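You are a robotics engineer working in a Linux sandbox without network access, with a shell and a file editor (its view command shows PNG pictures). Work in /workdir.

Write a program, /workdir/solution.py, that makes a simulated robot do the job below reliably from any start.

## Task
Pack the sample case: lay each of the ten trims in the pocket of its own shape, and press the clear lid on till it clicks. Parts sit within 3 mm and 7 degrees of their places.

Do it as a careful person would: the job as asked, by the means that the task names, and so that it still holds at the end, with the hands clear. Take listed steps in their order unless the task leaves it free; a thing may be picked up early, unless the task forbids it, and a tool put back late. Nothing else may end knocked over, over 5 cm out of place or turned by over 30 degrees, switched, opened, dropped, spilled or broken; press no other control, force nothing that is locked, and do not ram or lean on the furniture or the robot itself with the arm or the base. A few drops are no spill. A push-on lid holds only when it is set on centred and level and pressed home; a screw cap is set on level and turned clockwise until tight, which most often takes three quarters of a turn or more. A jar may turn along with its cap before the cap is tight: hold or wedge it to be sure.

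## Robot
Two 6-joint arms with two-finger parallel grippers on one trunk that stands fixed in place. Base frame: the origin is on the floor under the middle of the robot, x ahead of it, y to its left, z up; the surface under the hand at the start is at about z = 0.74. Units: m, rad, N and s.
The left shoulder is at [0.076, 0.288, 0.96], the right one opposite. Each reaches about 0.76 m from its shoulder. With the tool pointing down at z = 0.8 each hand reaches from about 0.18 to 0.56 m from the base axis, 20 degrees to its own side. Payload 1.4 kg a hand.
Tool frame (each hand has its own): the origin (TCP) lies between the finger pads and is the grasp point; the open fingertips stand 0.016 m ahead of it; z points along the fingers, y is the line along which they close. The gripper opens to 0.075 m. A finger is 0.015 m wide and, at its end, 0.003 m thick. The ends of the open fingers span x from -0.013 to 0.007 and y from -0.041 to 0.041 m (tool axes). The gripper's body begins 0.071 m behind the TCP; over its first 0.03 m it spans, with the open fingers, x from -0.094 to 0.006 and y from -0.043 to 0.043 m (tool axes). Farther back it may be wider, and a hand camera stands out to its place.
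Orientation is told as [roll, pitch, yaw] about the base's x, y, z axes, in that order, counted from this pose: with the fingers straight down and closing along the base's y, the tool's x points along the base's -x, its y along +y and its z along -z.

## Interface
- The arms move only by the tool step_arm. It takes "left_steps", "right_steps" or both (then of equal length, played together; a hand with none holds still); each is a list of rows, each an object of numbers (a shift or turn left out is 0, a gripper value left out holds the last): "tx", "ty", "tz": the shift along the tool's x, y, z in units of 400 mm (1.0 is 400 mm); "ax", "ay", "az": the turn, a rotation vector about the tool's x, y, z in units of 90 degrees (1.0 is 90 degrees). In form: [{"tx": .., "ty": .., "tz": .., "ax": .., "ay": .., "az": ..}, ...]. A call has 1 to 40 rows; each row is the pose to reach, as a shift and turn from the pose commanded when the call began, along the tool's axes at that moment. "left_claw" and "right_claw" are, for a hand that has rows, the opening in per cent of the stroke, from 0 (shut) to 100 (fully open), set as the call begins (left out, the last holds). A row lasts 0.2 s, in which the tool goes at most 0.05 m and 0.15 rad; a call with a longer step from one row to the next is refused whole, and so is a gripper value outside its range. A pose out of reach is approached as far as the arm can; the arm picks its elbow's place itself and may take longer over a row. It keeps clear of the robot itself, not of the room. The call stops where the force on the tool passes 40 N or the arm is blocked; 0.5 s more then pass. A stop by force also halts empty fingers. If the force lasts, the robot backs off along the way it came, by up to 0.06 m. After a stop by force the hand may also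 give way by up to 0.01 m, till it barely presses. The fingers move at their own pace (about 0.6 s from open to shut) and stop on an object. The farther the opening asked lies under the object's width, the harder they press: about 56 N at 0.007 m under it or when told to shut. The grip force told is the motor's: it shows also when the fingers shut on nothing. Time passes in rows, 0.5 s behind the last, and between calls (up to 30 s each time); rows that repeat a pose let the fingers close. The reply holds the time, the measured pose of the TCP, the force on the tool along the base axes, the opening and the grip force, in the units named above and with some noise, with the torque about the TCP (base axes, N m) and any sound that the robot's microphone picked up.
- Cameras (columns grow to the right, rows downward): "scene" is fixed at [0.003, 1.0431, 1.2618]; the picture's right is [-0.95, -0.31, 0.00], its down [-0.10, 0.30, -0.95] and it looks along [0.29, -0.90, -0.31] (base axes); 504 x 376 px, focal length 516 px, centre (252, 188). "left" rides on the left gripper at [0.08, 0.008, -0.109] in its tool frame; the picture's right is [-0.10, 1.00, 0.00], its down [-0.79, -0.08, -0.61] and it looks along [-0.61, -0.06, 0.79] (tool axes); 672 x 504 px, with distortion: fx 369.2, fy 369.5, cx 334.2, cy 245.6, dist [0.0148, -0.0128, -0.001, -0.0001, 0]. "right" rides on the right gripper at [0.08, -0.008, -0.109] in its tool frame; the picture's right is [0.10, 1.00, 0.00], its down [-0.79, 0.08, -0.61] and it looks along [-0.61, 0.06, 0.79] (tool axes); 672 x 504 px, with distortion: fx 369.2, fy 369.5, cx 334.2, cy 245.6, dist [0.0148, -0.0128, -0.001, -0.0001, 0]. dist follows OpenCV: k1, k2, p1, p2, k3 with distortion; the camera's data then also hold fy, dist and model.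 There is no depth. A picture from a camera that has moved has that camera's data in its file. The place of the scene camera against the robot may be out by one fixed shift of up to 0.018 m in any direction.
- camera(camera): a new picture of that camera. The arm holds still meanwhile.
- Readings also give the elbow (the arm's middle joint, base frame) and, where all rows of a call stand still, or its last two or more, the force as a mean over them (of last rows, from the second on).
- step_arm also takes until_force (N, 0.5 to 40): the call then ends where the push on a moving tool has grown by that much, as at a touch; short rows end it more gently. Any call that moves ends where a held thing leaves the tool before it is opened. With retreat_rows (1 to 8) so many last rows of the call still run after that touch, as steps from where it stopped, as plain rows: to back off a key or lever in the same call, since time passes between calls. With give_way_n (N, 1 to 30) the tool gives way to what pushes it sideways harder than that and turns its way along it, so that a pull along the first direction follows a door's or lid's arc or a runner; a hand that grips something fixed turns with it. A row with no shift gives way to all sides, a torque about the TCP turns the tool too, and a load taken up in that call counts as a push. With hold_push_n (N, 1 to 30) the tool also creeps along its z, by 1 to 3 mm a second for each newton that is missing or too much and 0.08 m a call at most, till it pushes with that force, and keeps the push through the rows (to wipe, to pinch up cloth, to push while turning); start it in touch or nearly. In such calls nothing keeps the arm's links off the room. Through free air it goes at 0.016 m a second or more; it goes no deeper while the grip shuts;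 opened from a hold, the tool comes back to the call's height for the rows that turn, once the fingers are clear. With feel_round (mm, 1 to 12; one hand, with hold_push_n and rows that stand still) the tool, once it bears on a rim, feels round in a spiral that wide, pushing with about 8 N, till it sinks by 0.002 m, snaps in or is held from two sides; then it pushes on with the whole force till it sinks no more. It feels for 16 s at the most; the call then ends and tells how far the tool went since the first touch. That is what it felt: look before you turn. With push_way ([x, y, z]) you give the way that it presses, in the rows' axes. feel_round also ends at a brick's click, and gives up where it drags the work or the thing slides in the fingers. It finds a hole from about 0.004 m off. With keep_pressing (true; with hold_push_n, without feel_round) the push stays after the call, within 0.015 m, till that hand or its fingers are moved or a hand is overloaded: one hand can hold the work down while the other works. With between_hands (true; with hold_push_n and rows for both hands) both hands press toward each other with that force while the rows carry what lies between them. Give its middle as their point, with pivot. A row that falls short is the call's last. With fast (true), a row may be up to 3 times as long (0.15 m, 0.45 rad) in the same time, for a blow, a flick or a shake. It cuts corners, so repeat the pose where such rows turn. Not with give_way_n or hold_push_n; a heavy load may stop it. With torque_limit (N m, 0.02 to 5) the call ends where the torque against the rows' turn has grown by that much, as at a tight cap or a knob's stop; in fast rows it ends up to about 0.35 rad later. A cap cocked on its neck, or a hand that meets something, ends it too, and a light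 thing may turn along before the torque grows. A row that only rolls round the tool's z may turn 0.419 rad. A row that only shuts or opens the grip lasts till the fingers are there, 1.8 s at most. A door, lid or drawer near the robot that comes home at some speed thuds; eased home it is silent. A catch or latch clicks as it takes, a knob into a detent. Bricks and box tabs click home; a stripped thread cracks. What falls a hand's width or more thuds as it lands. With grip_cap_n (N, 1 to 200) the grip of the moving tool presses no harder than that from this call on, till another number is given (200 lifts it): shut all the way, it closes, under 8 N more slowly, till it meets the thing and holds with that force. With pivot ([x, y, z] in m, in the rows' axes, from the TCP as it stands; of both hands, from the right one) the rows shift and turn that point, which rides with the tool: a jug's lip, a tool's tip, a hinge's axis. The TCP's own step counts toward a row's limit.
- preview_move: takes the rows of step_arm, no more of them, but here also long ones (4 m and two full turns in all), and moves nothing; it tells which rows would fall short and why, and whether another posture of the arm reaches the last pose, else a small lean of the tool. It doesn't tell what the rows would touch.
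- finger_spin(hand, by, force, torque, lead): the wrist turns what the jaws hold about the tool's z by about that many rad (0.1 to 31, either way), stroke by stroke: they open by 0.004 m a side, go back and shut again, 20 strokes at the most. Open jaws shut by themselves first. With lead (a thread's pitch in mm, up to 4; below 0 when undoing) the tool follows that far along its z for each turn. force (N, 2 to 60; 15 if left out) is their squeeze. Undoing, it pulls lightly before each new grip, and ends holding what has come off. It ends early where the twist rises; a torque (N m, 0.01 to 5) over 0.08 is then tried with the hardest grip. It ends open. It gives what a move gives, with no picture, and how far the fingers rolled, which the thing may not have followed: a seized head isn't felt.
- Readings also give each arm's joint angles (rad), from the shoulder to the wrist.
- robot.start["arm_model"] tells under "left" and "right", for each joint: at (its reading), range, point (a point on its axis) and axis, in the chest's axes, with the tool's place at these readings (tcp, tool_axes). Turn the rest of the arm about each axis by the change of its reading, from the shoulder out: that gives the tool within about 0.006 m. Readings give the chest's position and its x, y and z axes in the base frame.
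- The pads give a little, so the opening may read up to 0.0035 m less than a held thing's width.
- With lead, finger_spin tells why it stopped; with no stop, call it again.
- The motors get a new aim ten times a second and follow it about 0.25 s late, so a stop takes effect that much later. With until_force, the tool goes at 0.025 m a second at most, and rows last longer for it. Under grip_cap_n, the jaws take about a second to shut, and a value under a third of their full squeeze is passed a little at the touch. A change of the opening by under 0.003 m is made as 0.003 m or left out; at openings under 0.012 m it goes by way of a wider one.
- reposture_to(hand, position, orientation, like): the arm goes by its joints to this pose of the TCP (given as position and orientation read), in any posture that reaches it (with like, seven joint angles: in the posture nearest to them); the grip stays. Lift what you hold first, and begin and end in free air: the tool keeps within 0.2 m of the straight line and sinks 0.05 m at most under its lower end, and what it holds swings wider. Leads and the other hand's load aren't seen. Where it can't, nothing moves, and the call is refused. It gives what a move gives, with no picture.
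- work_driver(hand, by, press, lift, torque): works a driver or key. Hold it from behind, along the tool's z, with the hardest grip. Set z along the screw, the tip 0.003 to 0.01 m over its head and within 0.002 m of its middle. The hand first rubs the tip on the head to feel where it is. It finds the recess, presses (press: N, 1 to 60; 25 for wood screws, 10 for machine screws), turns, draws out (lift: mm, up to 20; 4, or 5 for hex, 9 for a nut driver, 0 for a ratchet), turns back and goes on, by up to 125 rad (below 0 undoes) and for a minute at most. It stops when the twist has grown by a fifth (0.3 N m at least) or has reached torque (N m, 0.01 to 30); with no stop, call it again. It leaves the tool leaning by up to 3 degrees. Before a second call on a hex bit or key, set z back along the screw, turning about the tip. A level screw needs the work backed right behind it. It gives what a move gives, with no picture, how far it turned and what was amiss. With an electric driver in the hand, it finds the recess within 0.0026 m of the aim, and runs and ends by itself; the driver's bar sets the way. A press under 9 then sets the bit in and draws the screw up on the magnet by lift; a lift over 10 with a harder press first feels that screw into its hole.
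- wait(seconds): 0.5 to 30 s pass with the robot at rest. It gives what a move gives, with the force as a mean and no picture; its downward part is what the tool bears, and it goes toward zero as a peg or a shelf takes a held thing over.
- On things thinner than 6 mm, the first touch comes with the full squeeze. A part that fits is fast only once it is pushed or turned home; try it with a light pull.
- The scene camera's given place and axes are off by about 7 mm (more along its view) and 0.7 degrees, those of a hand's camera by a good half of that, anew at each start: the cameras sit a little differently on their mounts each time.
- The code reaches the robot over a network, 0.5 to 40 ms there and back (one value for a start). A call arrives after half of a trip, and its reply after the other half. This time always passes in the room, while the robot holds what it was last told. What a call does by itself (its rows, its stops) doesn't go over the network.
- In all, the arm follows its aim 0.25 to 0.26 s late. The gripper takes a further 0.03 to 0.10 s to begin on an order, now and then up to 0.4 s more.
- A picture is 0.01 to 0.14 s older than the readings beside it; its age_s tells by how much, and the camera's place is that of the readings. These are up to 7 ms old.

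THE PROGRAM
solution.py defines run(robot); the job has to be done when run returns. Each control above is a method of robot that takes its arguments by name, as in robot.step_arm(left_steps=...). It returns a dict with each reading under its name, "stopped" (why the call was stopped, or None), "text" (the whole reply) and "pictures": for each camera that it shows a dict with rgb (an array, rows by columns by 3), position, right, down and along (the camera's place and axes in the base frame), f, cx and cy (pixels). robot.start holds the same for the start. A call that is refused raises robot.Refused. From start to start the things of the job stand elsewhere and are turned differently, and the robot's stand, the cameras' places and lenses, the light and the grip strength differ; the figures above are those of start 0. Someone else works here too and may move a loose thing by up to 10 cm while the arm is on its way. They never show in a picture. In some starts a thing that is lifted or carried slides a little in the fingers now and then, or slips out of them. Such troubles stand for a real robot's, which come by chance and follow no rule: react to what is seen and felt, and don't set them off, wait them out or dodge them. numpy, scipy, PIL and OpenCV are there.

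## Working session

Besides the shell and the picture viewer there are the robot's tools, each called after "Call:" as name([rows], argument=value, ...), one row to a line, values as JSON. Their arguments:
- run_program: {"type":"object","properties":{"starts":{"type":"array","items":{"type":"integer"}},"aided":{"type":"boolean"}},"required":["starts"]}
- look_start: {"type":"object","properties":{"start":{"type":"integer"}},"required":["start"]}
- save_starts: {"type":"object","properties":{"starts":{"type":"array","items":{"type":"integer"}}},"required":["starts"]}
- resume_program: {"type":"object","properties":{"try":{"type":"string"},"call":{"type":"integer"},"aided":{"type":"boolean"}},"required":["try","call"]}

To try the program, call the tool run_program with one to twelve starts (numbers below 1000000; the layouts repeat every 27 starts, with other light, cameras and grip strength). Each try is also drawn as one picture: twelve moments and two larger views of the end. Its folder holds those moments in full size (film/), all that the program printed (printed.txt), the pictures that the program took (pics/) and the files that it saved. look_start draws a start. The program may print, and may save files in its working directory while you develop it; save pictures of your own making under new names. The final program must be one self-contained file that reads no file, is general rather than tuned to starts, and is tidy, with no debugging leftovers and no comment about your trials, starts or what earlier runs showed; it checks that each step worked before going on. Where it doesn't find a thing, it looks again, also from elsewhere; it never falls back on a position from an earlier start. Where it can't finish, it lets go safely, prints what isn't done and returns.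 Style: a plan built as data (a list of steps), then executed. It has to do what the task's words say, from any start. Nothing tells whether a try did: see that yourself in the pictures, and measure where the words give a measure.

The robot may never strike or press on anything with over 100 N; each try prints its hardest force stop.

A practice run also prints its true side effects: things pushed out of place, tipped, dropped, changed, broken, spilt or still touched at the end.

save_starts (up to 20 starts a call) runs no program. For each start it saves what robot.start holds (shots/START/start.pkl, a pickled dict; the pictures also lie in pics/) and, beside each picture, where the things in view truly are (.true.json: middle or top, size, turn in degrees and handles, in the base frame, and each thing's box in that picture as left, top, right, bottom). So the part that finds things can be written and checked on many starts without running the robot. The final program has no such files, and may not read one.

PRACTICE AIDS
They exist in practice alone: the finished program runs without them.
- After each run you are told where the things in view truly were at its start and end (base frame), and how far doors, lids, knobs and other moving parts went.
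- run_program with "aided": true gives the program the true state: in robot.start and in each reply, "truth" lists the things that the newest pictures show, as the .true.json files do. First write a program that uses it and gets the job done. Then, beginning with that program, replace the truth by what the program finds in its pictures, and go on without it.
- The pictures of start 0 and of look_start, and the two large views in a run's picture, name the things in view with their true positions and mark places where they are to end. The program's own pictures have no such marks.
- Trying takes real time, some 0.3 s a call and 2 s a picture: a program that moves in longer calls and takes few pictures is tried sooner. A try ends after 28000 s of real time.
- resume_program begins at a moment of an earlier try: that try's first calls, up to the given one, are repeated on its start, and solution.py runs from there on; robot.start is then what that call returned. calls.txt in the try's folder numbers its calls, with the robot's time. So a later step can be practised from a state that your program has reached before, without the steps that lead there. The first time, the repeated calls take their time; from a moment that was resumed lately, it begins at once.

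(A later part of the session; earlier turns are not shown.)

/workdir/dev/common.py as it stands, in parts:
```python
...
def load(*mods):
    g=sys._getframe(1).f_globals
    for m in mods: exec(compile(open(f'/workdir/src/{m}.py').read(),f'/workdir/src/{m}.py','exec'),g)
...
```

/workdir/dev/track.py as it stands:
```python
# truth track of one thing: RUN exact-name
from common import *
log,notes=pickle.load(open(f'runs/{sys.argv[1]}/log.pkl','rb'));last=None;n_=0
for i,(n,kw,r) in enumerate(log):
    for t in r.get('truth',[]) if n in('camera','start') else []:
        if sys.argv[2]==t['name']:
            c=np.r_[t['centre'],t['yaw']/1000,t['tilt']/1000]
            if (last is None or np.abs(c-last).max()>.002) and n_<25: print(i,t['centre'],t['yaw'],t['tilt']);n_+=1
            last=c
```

```bash
cd /workdir && cat src/arm.py src/bench.py
```

```text
# ---------------------------------------------------------------------- arms

# How far friction leaves each joint behind its command, and its link behind its motor.
BAND = np.array([0.0085, 0.024, 0.020, 0.019, 0.014, 0.016])
PLAY = np.array([0.0035, 0.0017, 0.0, 0.001, 0.002, 0.0015])
STIFFNESS = np.array([80.0, 80.0, 80.0, 10.0, 10.0, 10.0])
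# An arm's errors: six joint offsets, the sag of three joints per N m, and its base's shift and tilt.
ERROR_MEAN = np.r_[np.zeros(6), 0.0008, 0.0009, 0.0087, np.zeros(4), -0.013]
ERROR_SIGMA = np.r_[0.01, 0.012, 0.012, 0.06, 0.04, 0.06, 0.0004, 0.0006, 0.002, 0.02, 0.01, 0.004, 0.007, 0.007]
ROW_SHIFT, ROW_TURN, MOST_ROWS, CALL_TURN, JOINT_MARGIN = 0.035, 0.12, 40, 2.4, 0.05


class Setback(Exception):
    """Something did not go as planned; the step looks again and goes on from there."""


def loads(side, q):
    """Torque of the arm's own weight about each joint."""
    tool, points, axes = chain(side, q)
    centres = np.array([*(points[1:4] + points[2:5]) / 2, points[4], apply(tool, (-0.04, 0, -0.1))])
    masses = np.triu(np.ones((6, 5)), -1) * (1.2, 1.0, 0.45, 0.4, 0.8)
    arms = masses @ centres - masses.sum(1, keepdims=True) * points
    return 9.81 * (arms[:, 0] * axes[:, 1] - arms[:, 1] * axes[:, 0])


def jacobian(side, q):
    tool, points, axes = chain(side, q)
    return np.c_[np.cross(axes, tool[:3, 3] - points), axes].T


@dataclass
class Posture:
    """What the motors tell of an arm."""
    side: str
    joints: np.ndarray
    lag: np.ndarray
    tool: np.ndarray


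def joint_error(side, q, errors):
    J = jacobian(side, q)
    drift = J.T @ np.linalg.solve(J @ J.T + 1e-4 * np.eye(6), np.r_[errors[9:12], 0, 0, 0])
    return errors[:6] + np.r_[0, errors[6:9], 0, 0] * loads(side, q) + drift


def base_error(side, errors):
    base = shift(BASE_X, BASE_Y * SIDE[side], SHOULDER_Z)
    return base @ twist(np.r_[0, 0, 0, errors[12:], 0]) @ inv(base)


def true_tool(posture, errors):
    side, q = posture.side, posture.joints
    links = q + joint_error(side, q, errors) - PLAY * np.tanh(posture.lag / 0.005)
    return base_error(side, errors) @ forward(side, links) @ inv(forward(side, q)) @ posture.tool


def error_slopes(posture, tool):
    """How the tool's true shift and turn change with each of the arm's errors."""
    side, q = posture.side, posture.joints
    J = jacobian(side, q)
    lever = tool[:3, 3] - (BASE_X, BASE_Y * SIDE[side], SHOULDER_Z)
    tilts = np.c_[np.cross(np.eye(3)[:2], lever), np.eye(3)[:2]].T
    return np.c_[J, (J * loads(side, q))[:, 1:4], np.eye(6)[:, :3], tilts]


class Arm:
    def __init__(self, robot, side):
        self.robot, self.side = robot, side
        self.reply = robot.start
        self.aim = read_pose(robot.start, side)
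        self.aimed_joints = self.joints
        self.mount = inv(self.aim) @ camera_pose(robot.start["pictures"][side])
        self.eye = self.mount
        self.errors = ERROR_MEAN.copy()
        self.white = None
        self.lags = np.array([-BAND, BAND])     # as learned, for a joint going down and going up
        self.synced = self.clicked = False

    @property
    def joints(self):
        q = joints_from_reading(self.side, self.reply[self.side + "_joint angles"])
        miss = self.reply[self.side + "_position"] - forward(self.side, q)[:3, 3]
        J = jacobian(self.side, q)[:3]
        return q + J.T @ np.linalg.solve(J @ J.T + 0.01 * np.eye(3), miss)

    @property
    def width(self):
        return self.reply[self.side + "_width"]

    @property
    def holding(self):
        return self.width > 0.004 and self.reply[self.side + "_grasp_force"] > 10

    @property
    def posture(self):
        q = self.joints
        return Posture(self.side, q, self.aimed_joints - q, forward(self.side, q))

    @property
    def tool(self):
        return true_tool(self.posture, self.errors)

    def tool_at(self, q):
        return base_error(self.side, self.errors) @ forward(self.side, q + joint_error(self.side, q, self.errors))

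    def links(self, tool):
        """The true joint angles for a true pose, or None; a quick test of reach."""
        links = inverse(self.side, inv(base_error(self.side, self.errors)) @ tool, JOINT_MARGIN)
        return links if links is not None and links[2] + FORE_ANGLE > LEAST_BEND else None

    def solve(self, tool, margin=JOINT_MARGIN):
        """The joint readings that put the tool at a true pose, or None."""
        links = inverse(self.side, inv(base_error(self.side, self.errors)) @ tool, margin / 2)
        if links is None:
            return None
        q = links - self.errors[:6]
        for _ in range(40):
            miss = links - q - joint_error(self.side, q, self.errors)
            q = q + miss * min(1.0, 0.3 + 0.5 * abs(q[2] + FORE_ANGLE))
            if np.abs(miss).max() < 2e-4:
                within = np.all(q > JOINT_LOW + margin) and np.all(q < JOINT_HIGH - margin)
                return q if within and q[2] + FORE_ANGLE > LEAST_BEND else None
        return None

    def play(self, path, opening=None, **options):
        """Commands the joint postures of a path, one a row, with more rows where a step is too long."""
        postures, q = [], self.aimed_joints
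        for goal in path:
            reach = np.linalg.norm(jacobian(self.side, (q + goal) / 2).reshape(2, 3, 6) @ (goal - q), axis=1)
            rows = max(1, math.ceil(max(reach[0] / ROW_SHIFT, reach[1] / ROW_TURN, np.abs(goal - q).max() / 0.2)))
            postures += [q + (goal - q) * (i + 1) / rows for i in range(rows)]
            q = goal
        if opening is not None:
            options[self.side + "_claw"] = float(np.clip(100 * opening / FULL_OPEN, 0, 100))
        while postures:
            turns = [np.linalg.norm(untwist(inv(self.aim) @ forward(self.side, q))[3:]) for q in postures[:MOST_ROWS]]
            rows = next((i for i, turn in enumerate(turns) if turn > CALL_TURN), MOST_ROWS)
            self.send(postures[:rows], options)
            postures = postures[rows:]

    def send(self, postures, options):
        units = np.repeat((0.4, math.pi / 2), 3)
        steps = [untwist(inv(self.aim) @ forward(self.side, q)) / units for q in postures]
        rows = [dict(zip(("tx", "ty", "tz", "ax", "ay", "az"), step.tolist())) for step in steps]
        if "fall short" in self.robot.preview_move(**{self.side + "_steps": rows})["text"]:
            raise Setback("the way is out of reach")
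        self.reply = self.robot.step_arm(**{self.side + "_steps": rows}, **options)
        self.clicked |= any(sound in str(self.reply.get("heard")) for sound in ("snap", "click"))
        if self.reply.get("heard"): dbg('HEARD', self.reply["heard"])
        self.aimed_joints, self.aim = postures[-1], forward(self.side, postures[-1])
        if self.reply["stopped"] or "out of reach" in self.reply["text"]:
            self.aimed_joints, self.aim, self.synced = self.joints, read_pose(self.reply, self.side), False
            raise Setback(self.reply["stopped"] or "the arm fell short")

    def sync(self):
        """Rows count from the commanded pose, which is unknown at the start and after a stop; this sets it anew."""
        side, reply, joints = self.side, self.reply, self.joints
        with contextlib.suppress(self.robot.Refused):
            self.reply = self.robot.reposture_to(hand=side, position=list(reply[side + "_position"]),
                                                 orientation=list(reply[side + "_orientation"]),
                                                 like=list(reply[side + "_joint angles"]))
            self.aimed_joints, self.aim, self.synced = joints, read_pose(reply, side), not self.reply["stopped"]
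        dbg('  sync', self.synced, np.round(self.posture.lag * 1e3))

    def look(self):
        picture = self.robot.camera(camera=self.side)["pictures"][self.side]
        view = View(picture)
        view.posture, view.width = self.posture, self.width
        view.posture.tool = camera_pose(picture) @ inv(self.mount)
        return self.place_view(view)

    def place_view(self, view):
        """Gives a picture the camera's pose, colour balance and blind area as they are known by now."""
        view.camera, view.white = true_tool(view.posture, self.errors) @ self.eye, self.white
        view.clear[:] = 1
        hide_hand(view, self.eye, view.width)
        return view

# ------------------------------------------------------------------ the bench


def disc(radius):
    return cv2.getStructuringElement(cv2.MORPH_ELLIPSE, (2 * radius + 1,) * 2)


class Bench:
    """Where the case and the parts are, and how high everything else stands on the table."""
    CELL = 0.002
    POINTS = grid((0.45, 0, TABLE), (0.5, 0.7), CELL)
    LEVELS = (0.0, 0.006, 0.01, 0.015, 0.02, 0.027, 0.035, 0.045, 0.06, 0.08, 0.1, 0.13, 0.16, 0.2, 0.3)
    TAPE = np.array([0.05, 0.0, -0.2])
    # Wood varies most in brightness, less in how deep its colour is, and least in hue.
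    GRAIN = np.array([(1, 0, 0), (0, 0.55, 0.83), (0, -0.83, 0.55)]) / (0.8, 0.2, 0.05)

    def __init__(self):
        self.case = None
        self.loose = {}         # part: its place
        self.packed = {}        # part: its place in the case's frame
        self.corners = []       # points known to be on the table
        self.relief = np.where(self.POINTS[..., 0] < 0.24, 0.06, 0.3).astype(np.float32)
        self.upright = self.relief      # the same, if nothing widens toward its top

    @classmethod
    def cells(cls, P):
        return (P[..., :2] - cls.POINTS[0, 0, :2]) / cls.CELL

    def places(self):
        return {**self.loose, **{part: self.case @ seat for part, seat in self.packed.items()}}

    def blocks(self, without=()):
        """The corners of each known block in the base frame, but for the gripped blocks of some parts."""
        things = [(CASE.blocks, self.case)]
        things += [(part.blocks[:-1] if part in without else part.blocks, place) for part, place in self.places().items()]
        return [apply(place, block_corners(block)) for blocks, place in things for block in blocks]

    def covered(self, eye):
        """The cells that known things hide from a point of view."""
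        mask = np.zeros(self.relief.shape, np.uint8)
        for corners in self.blocks():
            shadow = cv2.convexHull(np.round(self.cells(toward(eye, corners, TABLE))).astype(np.int32))
            cv2.fillConvexPoly(mask, shadow, 1)
        return cv2.dilate(mask, disc(3))

    def free_cells(self, view, wood):
        """The cells to which a picture shows a free way: bare table, tape, and known things."""
        tint, shown = rectified(view, self.POINTS, view.tint)
        away, to_tape = cv2.blur(tint, (3, 3)) - view.white - wood, view.exposed(self.TAPE) - wood
        mix = np.clip(away @ to_tape / (to_tape @ to_tape), 0, 1)[..., None]
        pale = (np.linalg.norm((away - mix * to_tape) * (0.2, 1, 1), axis=2) < 0.11) & (mix[..., 0] > 0.3)
        unlike, known = away @ self.GRAIN, self.covered(view.camera[:3, 3])
        bare = (np.linalg.norm(unlike, axis=2) < 1).astype(np.uint8)
        tape = pale & cv2.morphologyEx(bare | known, cv2.MORPH_CLOSE, disc(9))
        free = cv2.morphologyEx(bare | known | tape, cv2.MORPH_CLOSE, disc(1))
        # Through a clear thing the wood only looks a little greyer.
        veiled = (unlike[..., 1] < -0.45) & (cv2.dilate(known | tape, disc(1)) == 0)
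        things = (1 - free) * shown
        for _ in range(12):
            things |= cv2.dilate(things, disc(1)) & veiled
        free = cv2.erode((1 - things) * shown, disc(1))
        regions = cv2.connectedComponents(free)[1]
        return free & np.isin(regions, regions[known > 0])

    def carve(self, views):
        """Lowers the relief to what no free ray passes through."""
        middle = np.all(np.abs(self.POINTS[..., :2] - self.case[:2, 3] - (0.12, 0)) < 0.22, 2)
        wood = median_tint(views, self.POINTS[middle & (self.covered(10 * UP) == 0)][::9], white=True)
        solid = np.ones((len(self.LEVELS), *self.relief.shape), np.uint8)
        for view in views:
            eye, free = view.camera[:3, 3], self.free_cells(view, wood)
            for layer, level in zip(solid, self.LEVELS):
                scale = 1 - level / (eye[2] - TABLE)
                if scale > 0.1:
                    shrink = np.c_[np.eye(2) * scale, self.cells(eye) * (1 - scale)]
                    layer &= 1 - cv2.warpAffine(free, shrink, free.shape[::-1], flags=cv2.INTER_NEAREST)
        self.relief, self.upright = (np.minimum(self.relief, self.tops(solid, flare)) for flare in (0.4, 0.0))

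    def tops(self, solid, flare):
        """How high the solid cells reach if they stand on the table, and low things widen by so much as they rise."""
        standing, tops = solid[0], np.zeros_like(self.relief)
        for layer, (low, high) in zip(solid, itertools.pairwise(self.LEVELS)):
            standing = standing & layer
            tops[standing > 0] = high
            standing = cv2.dilate(standing, disc(round(flare * (high - low) / self.CELL) * (high < 0.09)))
        return cv2.morphologyEx(tops, cv2.MORPH_OPEN, disc(1))

    def narrowed(self):
        """A copy that leaves the hands more room."""
        bench = copy.copy(self)
        bench.relief = self.upright
        return bench

    def without(self, *parts):
        bench = copy.copy(self)
        bench.loose = {part: place for part, place in self.loose.items() if part not in parts}
        return bench

    def on_case(self, P, margin=0.0):
        return bool(np.all(np.abs(apply(inv(self.case), P)[..., :2]) < CASE_BASE.max(0) / 1000 + margin, -1).any())

    def on_table(self, P):
        hull = cv2.convexHull(np.vstack(self.corners)[:, :2].astype(np.float32))
        return cv2.pointPolygonTest(hull, (float(P[0]), float(P[1])), True) > 0.01


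class Terrain:
    """Heights for planning, with a narrow and a wide margin round everything."""

    def __init__(self, bench, without=()):
        known = np.zeros_like(bench.relief)
        for corners in sorted(bench.blocks(without), key=lambda corners: corners[:, 2].max()):
            outline = cv2.convexHull(np.round(bench.cells(corners) * 16).astype(np.int32))
            cv2.fillConvexPoly(known, outline, float(corners[:, 2].max() - TABLE), shift=4)
        every = np.maximum(known, bench.relief)
        self.layers = np.dstack([cv2.dilate(known, disc(1)), cv2.dilate(bench.relief, disc(1)),
                                 cv2.dilate(every, disc(4)), cv2.dilate(every, disc(10))])

    def heights(self, P):
        """Over the table at these points: known things, unknown things, and all with 8 and 20 mm of margin."""
        u, v = np.clip(np.round(Bench.cells(P)).astype(int), 0, np.array(self.layers.shape[1::-1]) - 1).T
        return self.layers[v, u]

    def depths(self, P):
        """How deep the points reach into each of the four layers."""
        return (self.heights(P) + TABLE - P[:, 2:]).max(0)
```

```bash
cd /workdir && ls runs | tail -12; ls runs/036*/pics | head -50 | tr '\n' ' '; sed -n 1,60p runs/036*/dbg.txt | cut -c1-170; cat dev/near.py; cat dev/pics.py
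```

```text
034_start79
034_start80
035_start104
035_start82
035_start85
035_start87
035_start88
035_start90
035_start92
035_start93
035_start94
036_start92
595_right.json 595_right.png 597_left.json 597_left.png 598_right.json 598_right.png 609_left.json 609_left.png 612_left.json 612_left.png 615_left.json 615_left.png 618_left.json 618_left.png 624_right.json 624_right.png 627_right.json 627_right.png 631_right.json 631_right.png 634_right.json 634_right.png 637_right.json 637_right.png 645_left.json 645_left.png 648_left.json 648_left.png 651_left.json 651_left.png 654_left.json 654_left.png 657_left.json 657_left.png 661_left.json 661_left.png 664_left.json 664_left.png 675_left.json 675_left.png 686_left.json 686_left.png 696_left.json 696_left.png 699_left.json 699_left.png 702_left.json 702_left.png 705_left.json 705_left.png 0s c0 p0 FAILED lay the bell cord end in its pocket the bell cord end cannot be reached
809s c5 p0   sync True [1 1 -1 0 1 0]
816s c10 p1   case 0.99 311 [0.2 0.1 0 0.6 -2 -4.8]
819s c13 p2   case 0.98 262 [-1.8 -1 -0.1 -0.1 2.8 -2.6]
824s c16 p3   case 0.98 336 [0.5 0.1 -0.2 -0.1 2.3 4]
830s c19 p4   case 0.99 207 [0.8 0.2 0.3 4 1.1 -0.3]
837s c22 p4   sync True [-1 2 -6 -1 -1 2]
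843s c25 p5   case 0.99 283 [0.8 1.2 -0.1 1.9 1.2 -1.8]
849s c28 p6   case 0.99 263 [-0.1 -1.6 -0.5 -1.8 1.4 0.5]
849s c28 p6   seated strap buckle 4 0.81 0.99 [-0.1 -1 0 -6 -7.6 4.9] True
849s c28 p6   seated round ring 6 0.92 0.98 [-0.2 1.5 0 -0.9 0.6 0] True
849s c28 p6   seated wedge cord lock 6 0.88 1 [0.8 -0.1 0.1 -3.4 7.3 -12] True
849s c28 p6   seated strap slider 5 0.98 1 [1.2 -0.4 0.3 -4.7 -3.9 -4.3] True
849s c28 p6   seated triangle ring 2 1 1 [-0.1 0.4 0.4 2.8 -2.8 -5.9] True
849s c28 p6   seated oval cord lock 2 0.92 1 [-1.6 0.6 0.3 3.8 9.3 1.3] True
849s c28 p6   seated strap hook 6 0.87 0.99 [-1.3 -0.7 0.5 -3.7 -0.3 -0.4] True
849s c28 p6   seated half-round ring 6 0.93 1 [-0.2 1.4 0.3 -1.8 3.3 6] True
849s c28 p6   seated ladder lock 3 0.9 1 [1 -0.2 0.5 2 -4 22.2] True
849s c28 p6 FAILED press the lid on not every trim is in its pocket
877s c42 p9   sync True [1 4 -8 -2 0 7]
891s c57 p14 found bell cord end 0.7343 [0.8227 0.0825 0.7401] 81 0.001
891s c57 p14 MOVE lid left 60 90 firm rake 2.9981
902s c60 p15   refit lid 0.8 0.8 0.69 [0.7 -1 -1 -0.8 2 -8.3]
907s c62 p15   landed [-3.2 -2.3 0.5] dq [-4 -7 12 -3 -6 -1] lag [-5 31 8 -16 20 17]
907s c63 p16   refit lid 0.85 0.55 0.65 [0.3 -0.5 0.5 -5.8 -10 13.1]
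913s c65 p16   landed [-2 0.6 -2.1] dq [0 1 2 7 1 5] lag [-6 29 8 -24 17 12]
914s c67 p16   gripped 0.0156 0.016 51.9
921s c74 p17   held 0.98 0.19 0.46 [0.4 0 -0.1 -0.2 19.7 -1.2]
926s c76 p17   landed [-2.1 -0.8 -1] dq [-2 -4 7 5 4 0] lag [-5 31 -27 -24 12 16]
931s c78 p17   landed [-1.5 3.5 -0.2] dq [2 -5 -4 27 13 1] lag [-7 35 -22 -50 0 15]
944s c85 p18   held 0.87 0.11 0.45 [0 -0.1 0.5 2 4.8 -6.3]
950s c87 p18   landed [-7.9 2 -6.4] dq [-2 -7 7 46 0 3] lag [-5 35 -28 -66 16 12]
954s c89 p18   landed [0.5 0.6 0.9] dq [0 -1 -5 10 8 -1] lag [-5 35 -22 -40 7 14]
957s c94 p19   refit lid 0.71 0 0.66 [-1.5 3 -1.5 -0.3 -8.3 28.3]
960s c97 p20 found bell cord end 0.7375 [0.7103 0.1802 0.7399] 74 0.0013
960s c97 p20 MOVE bell cord end left 51 0 firm relay 5.3436
963s c100 p21   refit bell cord end 0.68 0.68 1 [0.7 -0.7 -0.8 -0.8 -0.3 3.5]
968s c102 p21   landed [2.8 1.4 2.6] dq [2 5 -19 10 2 0] lag [7 25 -5 -33 14 15]
968s c103 p22   refit bell cord end 0.65 0.01 1 [-1.4 0.1 -0.4 2.7 -1 -3.8]
972s c105 p22   landed [-0.7 1.2 0.5] dq [0 -6 10 -4 4 1] lag [7 31 -18 -26 10 14]
973s c107 p22   gripped 0.0173 0.0197 51.8
981s c114 p23   held 0.47 0.1 0.7 [0.2 -0.2 0.7 -6.9 3.7 3.8]
981s c114 p23   held again True 0.81 0.71 [0.2 -2 1.9 104.3 33.8 -21.9]
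986s c116 p23   landed [-1.1 -0.9 -1.4] dq [-3 4 -3 0 5 -1] lag [-3 24 17 -27 9 15]
990s c118 p23   landed [0.6 0.3 1] dq [4 -2 6 -12 -8 4] lag [-8 27 10 -15 18 11]
993s c123 p24   refit bell cord end 0.77 0.77 1 [2 -2.8 -0.7 0.2 1.4 59.6]
993s c123 p24 MOVE bell cord end right 0 0 firm direct 0.0107
1001s c126 p24   sync True [1 8 -12 6 2 7]
1008s c131 p25   refit bell cord end 0.99 0.99 1 [0.2 -1.1 0 -0.9 -0.4 -19.1]
1012s c133 p25   landed [-4.8 0.9 -2.9] dq [6 4 10 -5 1 -12] lag [2 20 10 -14 13 -4]
1017s c135 p25   landed [0.5 -0.5 -0.8] dq [-2 5 -3 1 -2 5] lag [5 16 14 -16 15 -11]
1017s c136 p26   refit bell cord end 0.97 0.97 1 [0.1 0.3 0.4 3.4 0.2 -2.8]
1021s c138 p26   landed [-1 -1 -0.3] dq [-2 -3 7 -4 0 2] lag [6 21 6 -11 13 -11]
1022s c140 p26   gripped 0.0179 0.0197 52.5
1028s c145 p27   held 0.95 0.25 0.67 [0 0.6 0.5 -8.7 1.6 -5.1]
1028s c145 p27   case 1 295 [-0.7 0.4 0.5 -1.1 1.6 1.1]
1032s c147 p27   landed [1.2 -0.8 0.6] dq [-3 -1 -1 0 -3 1] lag [8 22 16 -16 16 -12]
1032s c148 p28   held 0.88 0.42 0.67 [0.1 0.6 0.5 8.6 -1.6 5.5]
1032s c148 p28   case 1 215 [0.2 -0.1 0.6 -1 2.6 0]
1036s c150 p28   landed [0.2 0.2 0.1] dq [-1 -1 2 -3 3 3] lag [9 23 13 -13 13 -15]
# near.py RUN "thing" c0 c1 : how near the hand comes to a thing's first box along the commanded rows
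from common import *
load('geom','shapes','view','models','find','arm')
run,name=sys.argv[1:3];c0,c1=map(int,sys.argv[3:5])
log,notes=pickle.load(open(f'runs/{run}/log.pkl','rb'));t=truth(log,100)[name];E=[n[3] for n in notes if n[0]=='bench'][-1]['arms'];print(t['centre'],t['size'],t['foot_top_z'])
r=max(t['size'][:2])/2
for i in range(c0,c1):
    n,kw,rep=log[i]
    if n!='step_arm':continue
    s='left' if 'left_steps' in kw else 'right';q=joints_from_reading(s,rep[s+'_joint angles']);T=true_tool(Posture(s,q,q*0,forward(s,q)),E[s][0])
    H=hand_surface(rep[s+'_width']);P=apply(T,H);d=np.hypot(np.maximum(np.linalg.norm(P[:,:2]-t['centre'][:2],axis=1)-r,0),np.maximum(P[:,2]-t['foot_top_z'][1],0));j=d.argmin()
    print(i,s,len(kw[s+'_steps']),T[:3,3],'gap %.3f'%d[j],H[j],rep[s+'_contact_force'],rep.get('heard') or '')
# usage: pics.py run idx,idx.. [cols scale [x0 y0 x1 y1]]   (idx = picture count as printed by dbg)
from common import *
run=sys.argv[1]
files=[f for f in sorted(glob.glob(f'/workdir/runs/{run}/pics/*.png'),key=lambda f:int(os.path.basename(f).split('_')[0])) if not os.path.basename(f).startswith('000_')]
ims=[]
for i in sys.argv[2].split(','):
    im=cv2.imread(files[int(i)-1])
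    if len(sys.argv)>5: x0,y0,x1,y1=map(int,sys.argv[5:9]);im=im[y0:y1,x0:x1].copy()
    cv2.putText(im,i,(2,12),0,.45,(255,255,255));ims.append(im)
mont(ims,'/workdir/out/m.png',int(sys.argv[3]) if len(sys.argv)>3 else 3,float(sys.argv[4]) if len(sys.argv)>4 else .75)
```

```bash
cd /workdir && export PYTHONPATH=$PYTHONPATH:dev && python dev/pics.py 036_start92 14,15,16,17,18,19 3 0.75 && python dev/track.py 036_start92 "bell cord end" 2>&1 | head -20
```

```text
0 [0.822, 0.082, 0.747] 80.0 0
74 [0.847, 0.122, 0.747] 56.0 0
85 [0.712, 0.178, 0.747] 74.0 0
114 [0.346, -0.187, 0.786] 12.0 8
123 [0.346, -0.195, 0.747] 9.0 0
145 [0.392, -0.11, 0.823] -89.0 1
148 [0.39, -0.109, 0.78] -89.0 1
151 [0.389, -0.108, 0.764] -90.0 1
```

View /workdir/out/m.png

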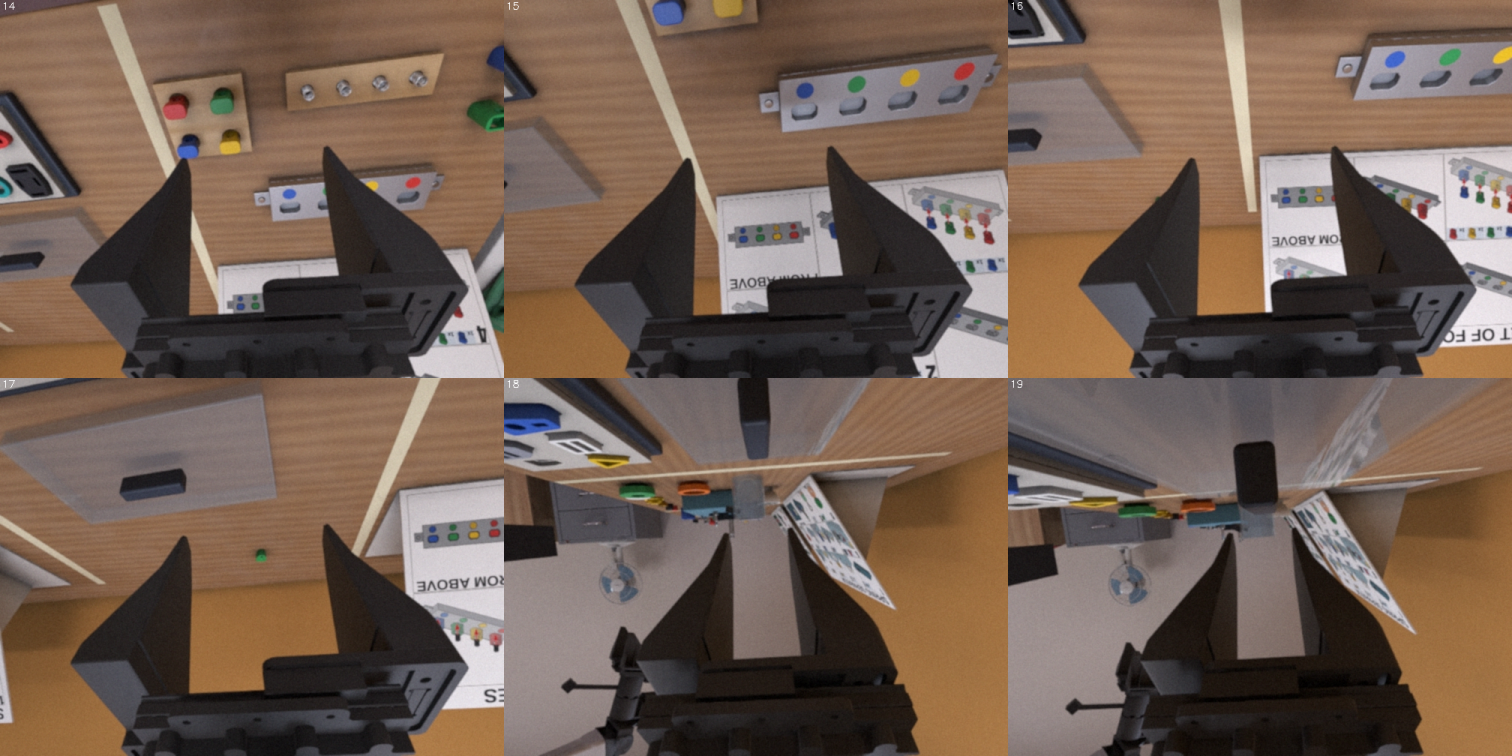

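```bash
cd /workdir && export PYTHONPATH=$PYTHONPATH:dev && python dev/pics.py 036_start92 20,21,22,23 2 1.0 && python - <<'E'
import sys
sys.path.insert(0,'dev')
from common import *
load('geom','shapes','view','models','find','arm')
log,notes=pickle.load(open('runs/036_start92/log.pkl','rb'))
for i in range(57,96):
    n,kw,rep=log[i]
    if n=='preview_move': continue
    t=rep.get('truth')
    s=''
    if t:
        for x in t:
            if x['name'] in('bell cord end',) or 'lid' in x['name']: s+=' %s %s %s'%(x['name'][:8],x.get('centre') or x.get('top'),x.get('turn_deg',''))
    print(i,n,len(kw.get('left_steps',[])),rep.get('left_position'),rep.get('left_contact_force'),rep.get('heard') or '',s)
E
```

```text
57 camera 0 None None   strap sl [0.45, -0.059, 0.761]  bell cor [0.822, 0.082, 0.747]  sample c [0.588, -0.014, 0.764] 
59 step_arm 30 [0.5831, 0.0242, 0.8554] [-7.2, 1.3, 0.3]   strap sl [0.45, -0.059, 0.761]  bell cor [0.822, 0.082, 0.747]  sample c [0.588, -0.014, 0.764] 
60 camera 0 None None   strap sl [0.45, -0.059, 0.761]  bell cor [0.822, 0.082, 0.747]  sample c [0.588, -0.014, 0.764] 
62 step_arm 24 [0.584, -0.0191, 0.8122] [-0.4, 0.9, 1.3]   strap sl [0.45, -0.059, 0.761]  bell cor [0.822, 0.082, 0.747]  sample c [0.588, -0.014, 0.764] 
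63 camera 0 None None   strap sl [0.45, -0.059, 0.761]  bell cor [0.822, 0.082, 0.747]  sample c [0.588, -0.014, 0.764] 
65 step_arm 24 [0.5849, -0.0164, 0.7821] [-1.6, 1.5, 1.6]   strap sl [0.45, -0.059, 0.761]  bell cor [0.822, 0.082, 0.747]  sample c [0.588, -0.014, 0.764] 
67 step_arm 1 [0.5852, -0.0165, 0.7821] [-2.5, 2.2, 3.1]   strap sl [0.45, -0.059, 0.761]  bell cor [0.822, 0.082, 0.747]  sample c [0.588, -0.014, 0.764] 
69 step_arm 5 [0.579, -0.0121, 0.7948] [2.6, -1.5, -3.7]   strap sl [0.45, -0.059, 0.761]  bell cor [0.822, 0.082, 0.747]  sample c [0.579, -0.011, 0.774] 
71 step_arm 4 [0.5709, -0.0078, 0.8162] [-1.3, 0.0, -4.1]   strap sl [0.45, -0.059, 0.761]  bell cor [0.822, 0.082, 0.747]  sample c [0.57, -0.008, 0.795] 
73 step_arm 20 [0.7262, 0.141, 0.8303] [5.0, -1.2, -2.0]   strap sl [0.45, -0.059, 0.761]  bell cor [0.847, 0.122, 0.747]  sample c [0.726, 0.141, 0.809] 
74 camera 0 None None   strap sl [0.45, -0.059, 0.761]  bell cor [0.847, 0.122, 0.747]  sample c [0.726, 0.141, 0.809] 
76 step_arm 22 [0.7324, 0.1417, 0.7961] [-5.9, 1.6, 1.6]   strap sl [0.45, -0.059, 0.761]  bell cor [0.855, 0.134, 0.747]  sample c [0.735, 0.146, 0.776] 
78 step_arm 23 [0.7329, 0.1454, 0.7839] [-7.0, 1.8, 2.8]   strap sl [0.45, -0.059, 0.761]  bell cor [0.846, 0.147, 0.747]  sample c [0.735, 0.15, 0.764] 
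80 step_arm 34 [0.5987, 0.1824, 0.7833] [3.1, -2.0, -1.3]   strap sl [0.45, -0.059, 0.761]  bell cor [0.717, 0.176, 0.747]  sample c [0.6, 0.182, 0.764] 
82 step_arm 5 [0.5917, 0.184, 0.8513] [-0.4, -0.3, -3.6]   strap sl [0.45, -0.059, 0.761]  bell cor [0.712, 0.178, 0.747]  sample c [0.592, 0.184, 0.831] 
84 step_arm 14 [0.634, -0.0192, 0.8477] [-5.3, 3.4, -1.3]   strap sl [0.45, -0.059, 0.761]  bell cor [0.712, 0.178, 0.747]  sample c [0.636, -0.016, 0.826] 
85 camera 0 None None   strap sl [0.45, -0.059, 0.761]  bell cor [0.712, 0.178, 0.747]  sample c [0.636, -0.016, 0.826] 
87 step_arm 22 [0.6334, -0.0197, 0.7908] [-5.9, 4.0, 2.8]   strap sl [0.45, -0.059, 0.761]  bell cor [0.712, 0.178, 0.747]  sample c [0.636, -0.015, 0.77] 
89 step_arm 22 [0.6417, -0.0213, 0.7853] [-5.0, 2.8, 2.2]   strap sl [0.45, -0.059, 0.761]  bell cor [0.712, 0.178, 0.747]  sample c [0.645, -0.017, 0.765] 
91 step_arm 1 [0.6431, -0.0221, 0.7855] [-4.6, 2.1, 1.7]   strap sl [0.45, -0.059, 0.761]  bell cor [0.712, 0.178, 0.747]  sample c [0.645, -0.017, 0.764] 
93 step_arm 4 [0.6439, -0.0209, 0.8295] [1.4, -1.6, -2.5]   strap sl [0.45, -0.059, 0.761]  bell cor [0.712, 0.178, 0.747]  sample c [0.645, -0.017, 0.764] 
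94 camera 0 None None   strap sl [0.45, -0.059, 0.761]  bell cor [0.712, 0.178, 0.747]  sample c [0.645, -0.017, 0.764] 
```

View /workdir/out/m.png

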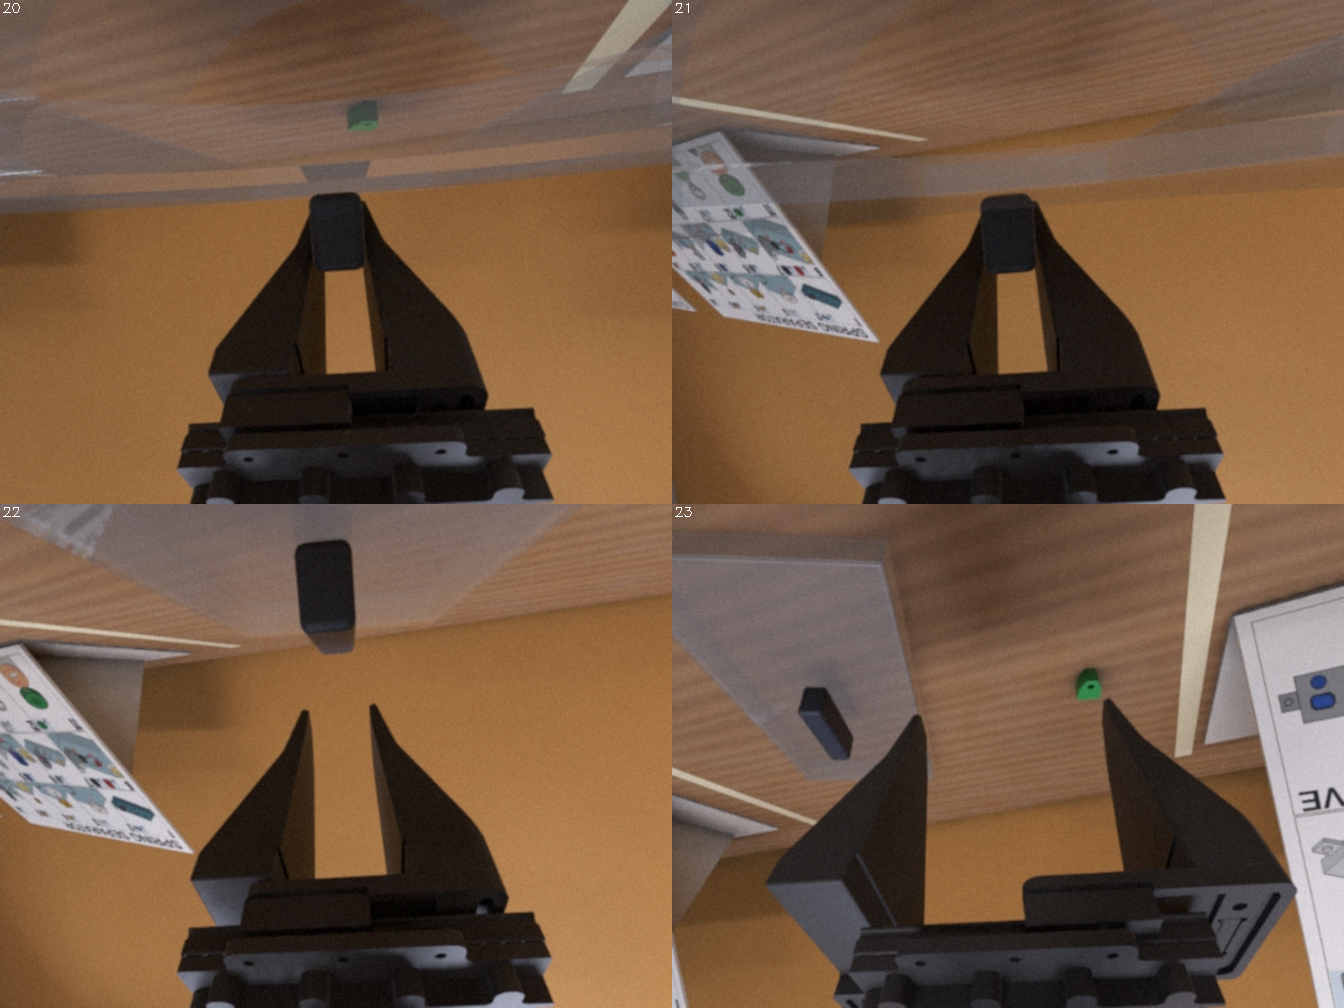

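```bash
cd /workdir && export PYTHONPATH=$PYTHONPATH:dev && cat dev/track.py; python dev/track.py 036_start92 "sample case lid" 2>&1 | head -20; grep -n "CLEAR" src/*.py | cut -c1-150; python - <<'E'
import sys
sys.path.insert(0,'dev')
from common import *
load('geom','shapes','view','models','find','arm')
for r in sorted(glob.glob('runs/03[3-6]_*')):
    log,notes=pickle.load(open(r+'/log.pkl','rb'))
    print(r[5:],' '.join('%.2f'%n[3]['share'] for n in notes if n[0]=='held' and n[3]['part']=='lid'))
E
```

```text
# truth track of one thing: RUN exact-name
from common import *
log,notes=pickle.load(open(f'runs/{sys.argv[1]}/log.pkl','rb'));last=None;n_=0
for i,(n,kw,r) in enumerate(log):
    for t in r.get('truth',[]) if n in('camera','start') else []:
        if sys.argv[2]==t['name']:
            c=np.r_[t['centre'],t['yaw']/1000,t['tilt']/1000]
            if (last is None or np.abs(c-last).max()>.002) and n_<25: print(i,t['centre'],t['yaw'],t['tilt']);n_+=1
            last=c
0 [0.588, -0.014, 0.764] -87.0 0
74 [0.726, 0.141, 0.809] -18.0 4
85 [0.636, -0.016, 0.826] -26.0 2
94 [0.645, -0.017, 0.764] -24.0 0
195 [0.55, 0.205, 0.82] -19.0 2
204 [0.562, 0.205, 0.764] -20.0 0
223 [0.421, 0.001, 0.811] -88.0 3
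228 [0.555, 0.228, 0.82] -74.0 2
237 [0.559, 0.224, 0.764] -75.0 0
290 [0.421, -0.006, 0.841] 92.0 0
293 [0.418, -0.006, 0.797] 91.0 0
296 [0.419, -0.008, 0.778] 90.0 1
315 [0.419, -0.008, 0.776] 90.0 0
src/job.py:358:        landing = Landing(arm, place @ hold.tool, part.CLEAR, self.heights())
src/job.py:419:        landing = Landing(arm, tool, part.CLEAR, self.heights())
src/job.py:420:        self.go(arm, raised(arm, landing.joints(tool), 0.04 + part.CLEAR), apply(held, part.rim))
src/job.py:485:            landing.go(shift(z=part.CLEAR) @ tool)
src/models.py:176:    ROUNDING, CLEAR = 0.001, 0.015
src/models.py:206:    PLATE, TOP, ROUNDING, CLEAR = slot(0, 0, 258, 132, 0.5), 0.024, 0.003, 0.026
033_start56 0.98 0.97 0.99
033_start64 0.80 0.80 0.86
033_start68 0.85 0.81 0.90 0.89
033_start69 0.79 0.89 0.90 0.86
033_start71 0.90 0.89 0.87 0.91 0.89 0.93
033_start72 0.82 0.90 0.84
033_start73 0.87 0.87 0.85 0.83
033_start74 0.83 0.99 0.99 0.96
033_start75 0.84 0.93 0.92
034_start54 0.88 0.93 0.82
034_start57 0.80 0.95 0.99 0.98
034_start59 0.86 0.98 0.99 0.96
034_start60 
034_start61 0.97 0.84 0.86 0.88
034_start62 0.94 0.89 0.91
034_start77 0.72 0.99 0.99 0.98 0.99 0.95
034_start79 0.99 0.98 0.99
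034_start80 0.89 0.82 0.91
035_start104 0.69 0.95 0.90 0.91 0.95 0.95
035_start82 0.76 0.88 0.91 0.92
035_start85 0.92 0.88 0.94
035_start87 0.86 0.90 0.87
035_start88 0.99 0.82 0.79 0.88
035_start90 
035_start92 
035_start93 0.86 0.88 0.89
035_start94 0.86 0.98 0.93 0.95 0.94 0.94 0.93 0.94
036_start92 0.98 0.87 0.84 0.39 0.36 0.79 0.86 0.80
```

```bash
cd /workdir && cat src/models.py
```

```text
# -------------------------------------------------------------------- models

TABLE = 0.74
INSERT_TOP, POCKET_DEPTH, PRINT_DEPTH, POCKET_GAP = 0.021, 0.005, 0.0045, 1.7
INSERT, CASE_BASE = slot(0, 0, 249.7, 123.7, 0.5), slot(0, 0, 270, 144, 2)
PRINT_TINT = (-0.67, 0.005, 0.005)
FULL_OPEN, TIP_AHEAD = 0.075, 0.0155

# Cross-sections of a finger in mm: z, least x, greatest x, thickness.
FINGER = np.array([(15.5, -5, 6, 2.6), (1.4, -17.3, 6.1, 5.2), (-13, -31, 6.3, 7.9), (-62, -75, 6.5, 28.3)])
# The line that bounds a finger as its camera sees it: x, thickness, z.
FINGER_LINE = np.array([(6.44, 27.61, -60.43), (6.26, 7.89, -13.02), (6.01, 2.59, 15.84), (5.31, 0, 15.33),
                        (-5.09, 0, 15.23), (-17.3, 0, 1.44), (-31.06, 0.94, -13.51), (-55.7, 2.58, -41.33)])


def grid(centre, half, cell):
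    """Points of a level grid round a centre, indexed [row, column] = [y, x]."""
    xs, ys = (np.arange(-round(h / cell), round(h / cell) + 1) * cell for h in np.broadcast_to(half, 2))
    return np.stack(np.broadcast_arrays(xs, ys[:, None], 0.0), -1) + centre


def box(low, high):
    return np.array(list(itertools.product(*zip(low, high)))) / 1000


def finger_section(row, width, sign):
    z, x0, x1, thick = row
    return box((x0, 0, z), (x1, thick, z))[::2] * (1, sign, 1) + (0, sign * width / 2, 0)


def finger_edges(width):
    points, way = spaced(FINGER_LINE, 1.0, closed=False)
    edges = np.c_[points / 1000 + (0, width / 2, 0), way]
    return np.r_[edges, edges * (1, -1, 1, -1, 1, -1)]


def hide_hand(view, eye, width):
    """Marks the pixels that the hand covers; `eye` is the camera in the tool's frame."""
    for sign in (-1, 1):
        for a, b in zip(FINGER, FINGER[1:]):
            corners = np.r_[finger_section(a, width, sign), finger_section(b, width, sign)]
            view.fill_hull(view.clear, apply(inv(eye), corners), 0, 2)
    view.fill_hull(view.clear, apply(inv(eye), box((-94, -95, -100), (8, 95, -61))), 0, 2)


class Stencil:
    """A flat shape as a raster, for asking which points lie in it."""
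    PER_MM = 5

    def __init__(self, outlines, holes=()):
        self.half = np.abs(np.vstack(outlines)).max(0) + 10
        self.image = np.zeros(np.ceil(2 * self.half[::-1] * self.PER_MM).astype(int), np.uint8)
        for polygons, value in ((outlines, 1), (holes, 0)):
            for polygon in polygons:
                cv2.fillPoly(self.image, [np.round((polygon + self.half) * self.PER_MM * 16).astype(np.int32)],
                             value, shift=4)
        self.inward = (cv2.distanceTransform(self.image, cv2.DIST_L2, 5)
                       - cv2.distanceTransform(1 - self.image, cv2.DIST_L2, 5)) / self.PER_MM

    def depth(self, P):
        """How far, in mm, points given in m lie inside the shape."""
        uv = np.clip((P[..., :2] * 1000 + self.half) * self.PER_MM, 0, np.array(self.image.shape[::-1]) - 1)
        return sample(self.inward, uv, cv2.INTER_NEAREST)


def grown(outline, gap):
    points = (outline[:, None] + arc(0, 0, gap, 0, 345, 24)).reshape(-1, 2)
    return cv2.convexHull(points.astype(np.float32))[:, 0].astype(float)


def toward(eye, P, z):
    """Where the lines from the points to the eye cross the height z."""
    return P + (eye - P) * ((z - P[:, 2]) / (eye[2] - P[:, 2]))[:, None]


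class CaseModel:
    """The case, with its origin in the middle of the insert's top."""

    def __init__(self):
        rims = [grown(shape.outline, POCKET_GAP) + shape.pocket for shape in TRIM_SHAPES]
        holes = [hole + shape.pocket for shape in TRIM_SHAPES for hole in shape.holes]
        self.blocks = [(CASE_BASE, -INSERT_TOP, -0.010), (INSERT, -0.010, 0.0)]
        self.pockets = Stencil(rims)
        self.bright = Stencil([INSERT], rims)
        self.spots = Stencil(holes)
        self.top = np.vstack([level_edges(INSERT, 0, 2.0, flip=True)] + [level_edges(rim, 0, 1.5) for rim in rims])
        self.prints = np.vstack([level_edges(hole, -PRINT_DEPTH, 1.5, flip=True) for hole in holes])

    def edges(self, seen):
        open_to_view = self.pockets.depth(toward(inv(seen)[:3, 3], self.prints[:, :3], 0)) > 1.2
        return np.r_[self.top, self.prints[open_to_view]]

    def brightness(self, P):
        return (self.bright.depth(P) > 0) | (self.spots.depth(P) > 0)


CASE = CaseModel()


def box_surface(low, high, step):
    axes = [np.linspace(a, b, 2 + int((b - a) / step)) for a, b in zip(low, high)]
    points = np.array(list(itertools.product(*axes)))
    return points[np.any((points == low) | (points == high), 1)] / 1000


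def finger_surface():
    levels = (15.5, 12, 8, 4, 0, -5, -11, -18, -26, -36, -48, -62)
    sections = [[np.interp(-z, -FINGER[:, 0], column) for column in FINGER.T] for z in levels]
    return np.array([(x, y, z) for z, x0, x1, thick in sections for y in (0, thick)
                     for x in np.linspace(x0, x1, 2 + int((x1 - x0) / (4 + 0.1 * (16 - z))))]) / 1000


FINGER_SURFACE = finger_surface()
TIPS = box((-5, -2.6, 15.5), (6, 2.6, 15.5))
HAND_SURFACE = np.vstack([box_surface((-94, -52, -100), (7, 52, -71), 18),       # body
                          box_surface((-80, -35, -200), (-8, 35, -100), 30),     # wrist
                          box_surface((0, -20, -130), (72, 20, -108), 20),       # bracket
                          box_surface((77, -20, -130), (99, 20, -108), 12)])     # camera


def hand_surface(width):
    finger = FINGER_SURFACE + (0, width / 2, 0)
    return np.r_[finger, finger * (1, -1, 1), HAND_SURFACE]


@dataclass
class Grip:
    middle: np.ndarray      # of the closing line, level with the fingertips, in the part's frame
    turn: float
    width: float
    cost: float
    firm: bool              # whether it keeps the part square in the fingers
    skew: float             # by how much the part will turn as the fingers shut

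    @property
    def opening(self):
        return min(FULL_OPEN, self.width + (0.016 if self.firm else 0.022))

    @property
    def release(self):
        return min(FULL_OPEN, self.width + 0.007)


class Part:
    """A trim or the lid, with its origin in its underside. Blocks are (outline, foot, top), the gripped one last."""

    def __init__(self, shape, blocks, depth, tips):
        self.shape, self.name, self.blocks = shape, shape.name, blocks
        self.height = shape.height / 1000
        self.stencil = Stencil([shape.outline], shape.holes)
        points = grid((0, 0, self.height), np.abs(shape.outline).max(0) / 1000, 0.001).reshape(-1, 3)
        self.face = points[self.stencil.depth(points) > 0.9]
        rim = spaced(grown(blocks[0][0], 0.05), 4.0)[0] / 1000
        self.rim = np.c_[rim, np.zeros(len(rim))]
        self.centre = self.rim.mean(0)
        self.body = np.vstack([self.rim * scale for scale in (1, 0.85, 0.7, 0.5, 0.3, 0.1)])
        self.radius = np.linalg.norm(rim, axis=1).max()
        self.seats = [flat(*np.divide(shape.pocket, 1000), -depth, math.radians(turn)) for turn in shape.turns]
        self.grips = [self.grip(turn, point, tips, 0.15 * rank, True) for rank, (turn, point) in enumerate(shape.grips)]

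    def grip(self, degrees, point, tips, cost, firm, skew=0):
        turn = math.radians(degrees + skew)
        line = (spaced(self.shape.outline, 0.5)[0] - point) @ rz(turn)[:2, :2]
        reach = line[np.abs(line[:, 1]) < 6, 0] / 1000
        middle = np.r_[np.divide(point, 1000), tips] + rz(turn)[:, 0] * (reach.max() + reach.min()) / 2
        return Grip(middle, turn, np.ptp(reach), cost, firm, math.radians(skew))


def block_corners(block):
    outline, foot, top = block
    return np.vstack([np.c_[outline / 1000, np.full(len(outline), z)] for z in (foot, top)])


class Trim(Part):
    ROUNDING, CLEAR = 0.001, 0.015

    def __init__(self, shape):
        super().__init__(shape, [(grown(shape.outline, 0.05), 0.0, shape.height / 1000)], POCKET_DEPTH,
                         max(0.0053, shape.height / 1000 - 0.0065))
        self.walls = np.vstack([level_edges(shape.outline, 0, 1.0)]
                               + [level_edges(hole, 0, 1.0, flip=True) for hole in shape.holes])
        self.grips += [self.grip(turn, point, POCKET_DEPTH + 0.002, 1.0, True)
                       for turn, point in shape.grips[::len(shape.grips) // 4 or 1] if shape.height < 13]
        for turn in np.arange(0, 180, 7.5):
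            aslant, point = min((abs((turn - firm + 90) % 180 - 90), point) for firm, point in shape.grips)
            if aslant > 4:
                self.grips.append(self.grip(turn, point, 0.004, min(1 + (aslant / 8) ** 2, 7.0), False))

    def edges(self, seen, feet=True):
        """The top edges of the walls, and the feet of those that face the camera and are not hidden."""
        eye, r, foot, way = inv(seen)[:3, 3], self.ROUNDING, self.walls[:, :3], self.walls[:, 3:]
        out = np.cross(way, UP)
        sight = eye - foot - UP * self.height / 2
        angle = np.arctan2((sight * out).sum(1), sight[:, 2])[:, None]
        facing = angle[:, 0] > 0
        rim = foot + out * r * (np.cos(angle) - 1) + UP * (np.where(angle > 0, r, self.height - r) - r * np.sin(angle))
        crest = foot - 0.15 * r * out + UP * (self.height - 0.3 * r)
        hidden = np.max([self.stencil.depth(toward(eye, foot, self.height * part)) + 1.5 * part
                         for part in (0.25, 0.5, 0.75, 1.0)], 0) >= 0
        return np.r_[np.c_[rim, way][~facing | (~hidden & feet)], np.c_[crest, way][angle[:, 0] > 0.2]]


class Lid(Part):
    """The clear lid, known by the outlines of its top plate and of its dark, rounded handle."""
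    PLATE, TOP, ROUNDING, CLEAR = slot(0, 0, 258, 132, 0.5), 0.024, 0.003, 0.026
    HALF = PLATE.max(0) / 1000

    def __init__(self, shape):
        super().__init__(shape, [(self.PLATE, 0.0, self.TOP), (shape.outline, self.TOP, shape.height / 1000)],
                         0.009, 0.030)
        self.plate = level_edges(self.PLATE, self.TOP - 0.0005, 3.0)
        self.core = box((-32, -5, 27), (32, 5, 45))
        self.grips += [self.grip(90, (x, 0), 0.038, 1.0 + (skew / 20) ** 2, False, skew)
                       for skew in (0, -15, 15, -30, 30, -42, 42) for x in (-24, 24)]
        self.grips += [self.grip(0, (0, side * y), 0.038, 1.5 + y / 2, False) for y in (2, 6, 9, 10.5, 12) for side in (-1, 1)]

    def edges(self, seen, feet=True):
        eye = inv(seen)[:3, 3]
        rays = apply(seen, self.core)
        spots = (rays[:, :2] / np.maximum(rays[:, 2:], 0.01)).astype(np.float32)
        order = cv2.convexHull(spots, clockwise=True, returnPoints=False)[:, 0]
        sights = eye - self.plate[:, :3]
        parts = [self.plate[sights[:, 2] > 0.2 * np.linalg.norm(sights, axis=1)]]
        for a, b in zip(self.core[order], np.roll(self.core[order], -1, 0)):
            points, along = spaced([a, b], 0.0015, closed=False)
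            out = np.cross(a - eye, b - a)
            parts.append(np.c_[points + self.ROUNDING * out / np.linalg.norm(out), along])
        return np.vstack(parts)


TRIMS = [Trim(shape) for shape in TRIM_SHAPES]
LID = Lid(HANDLE_SHAPE)
```

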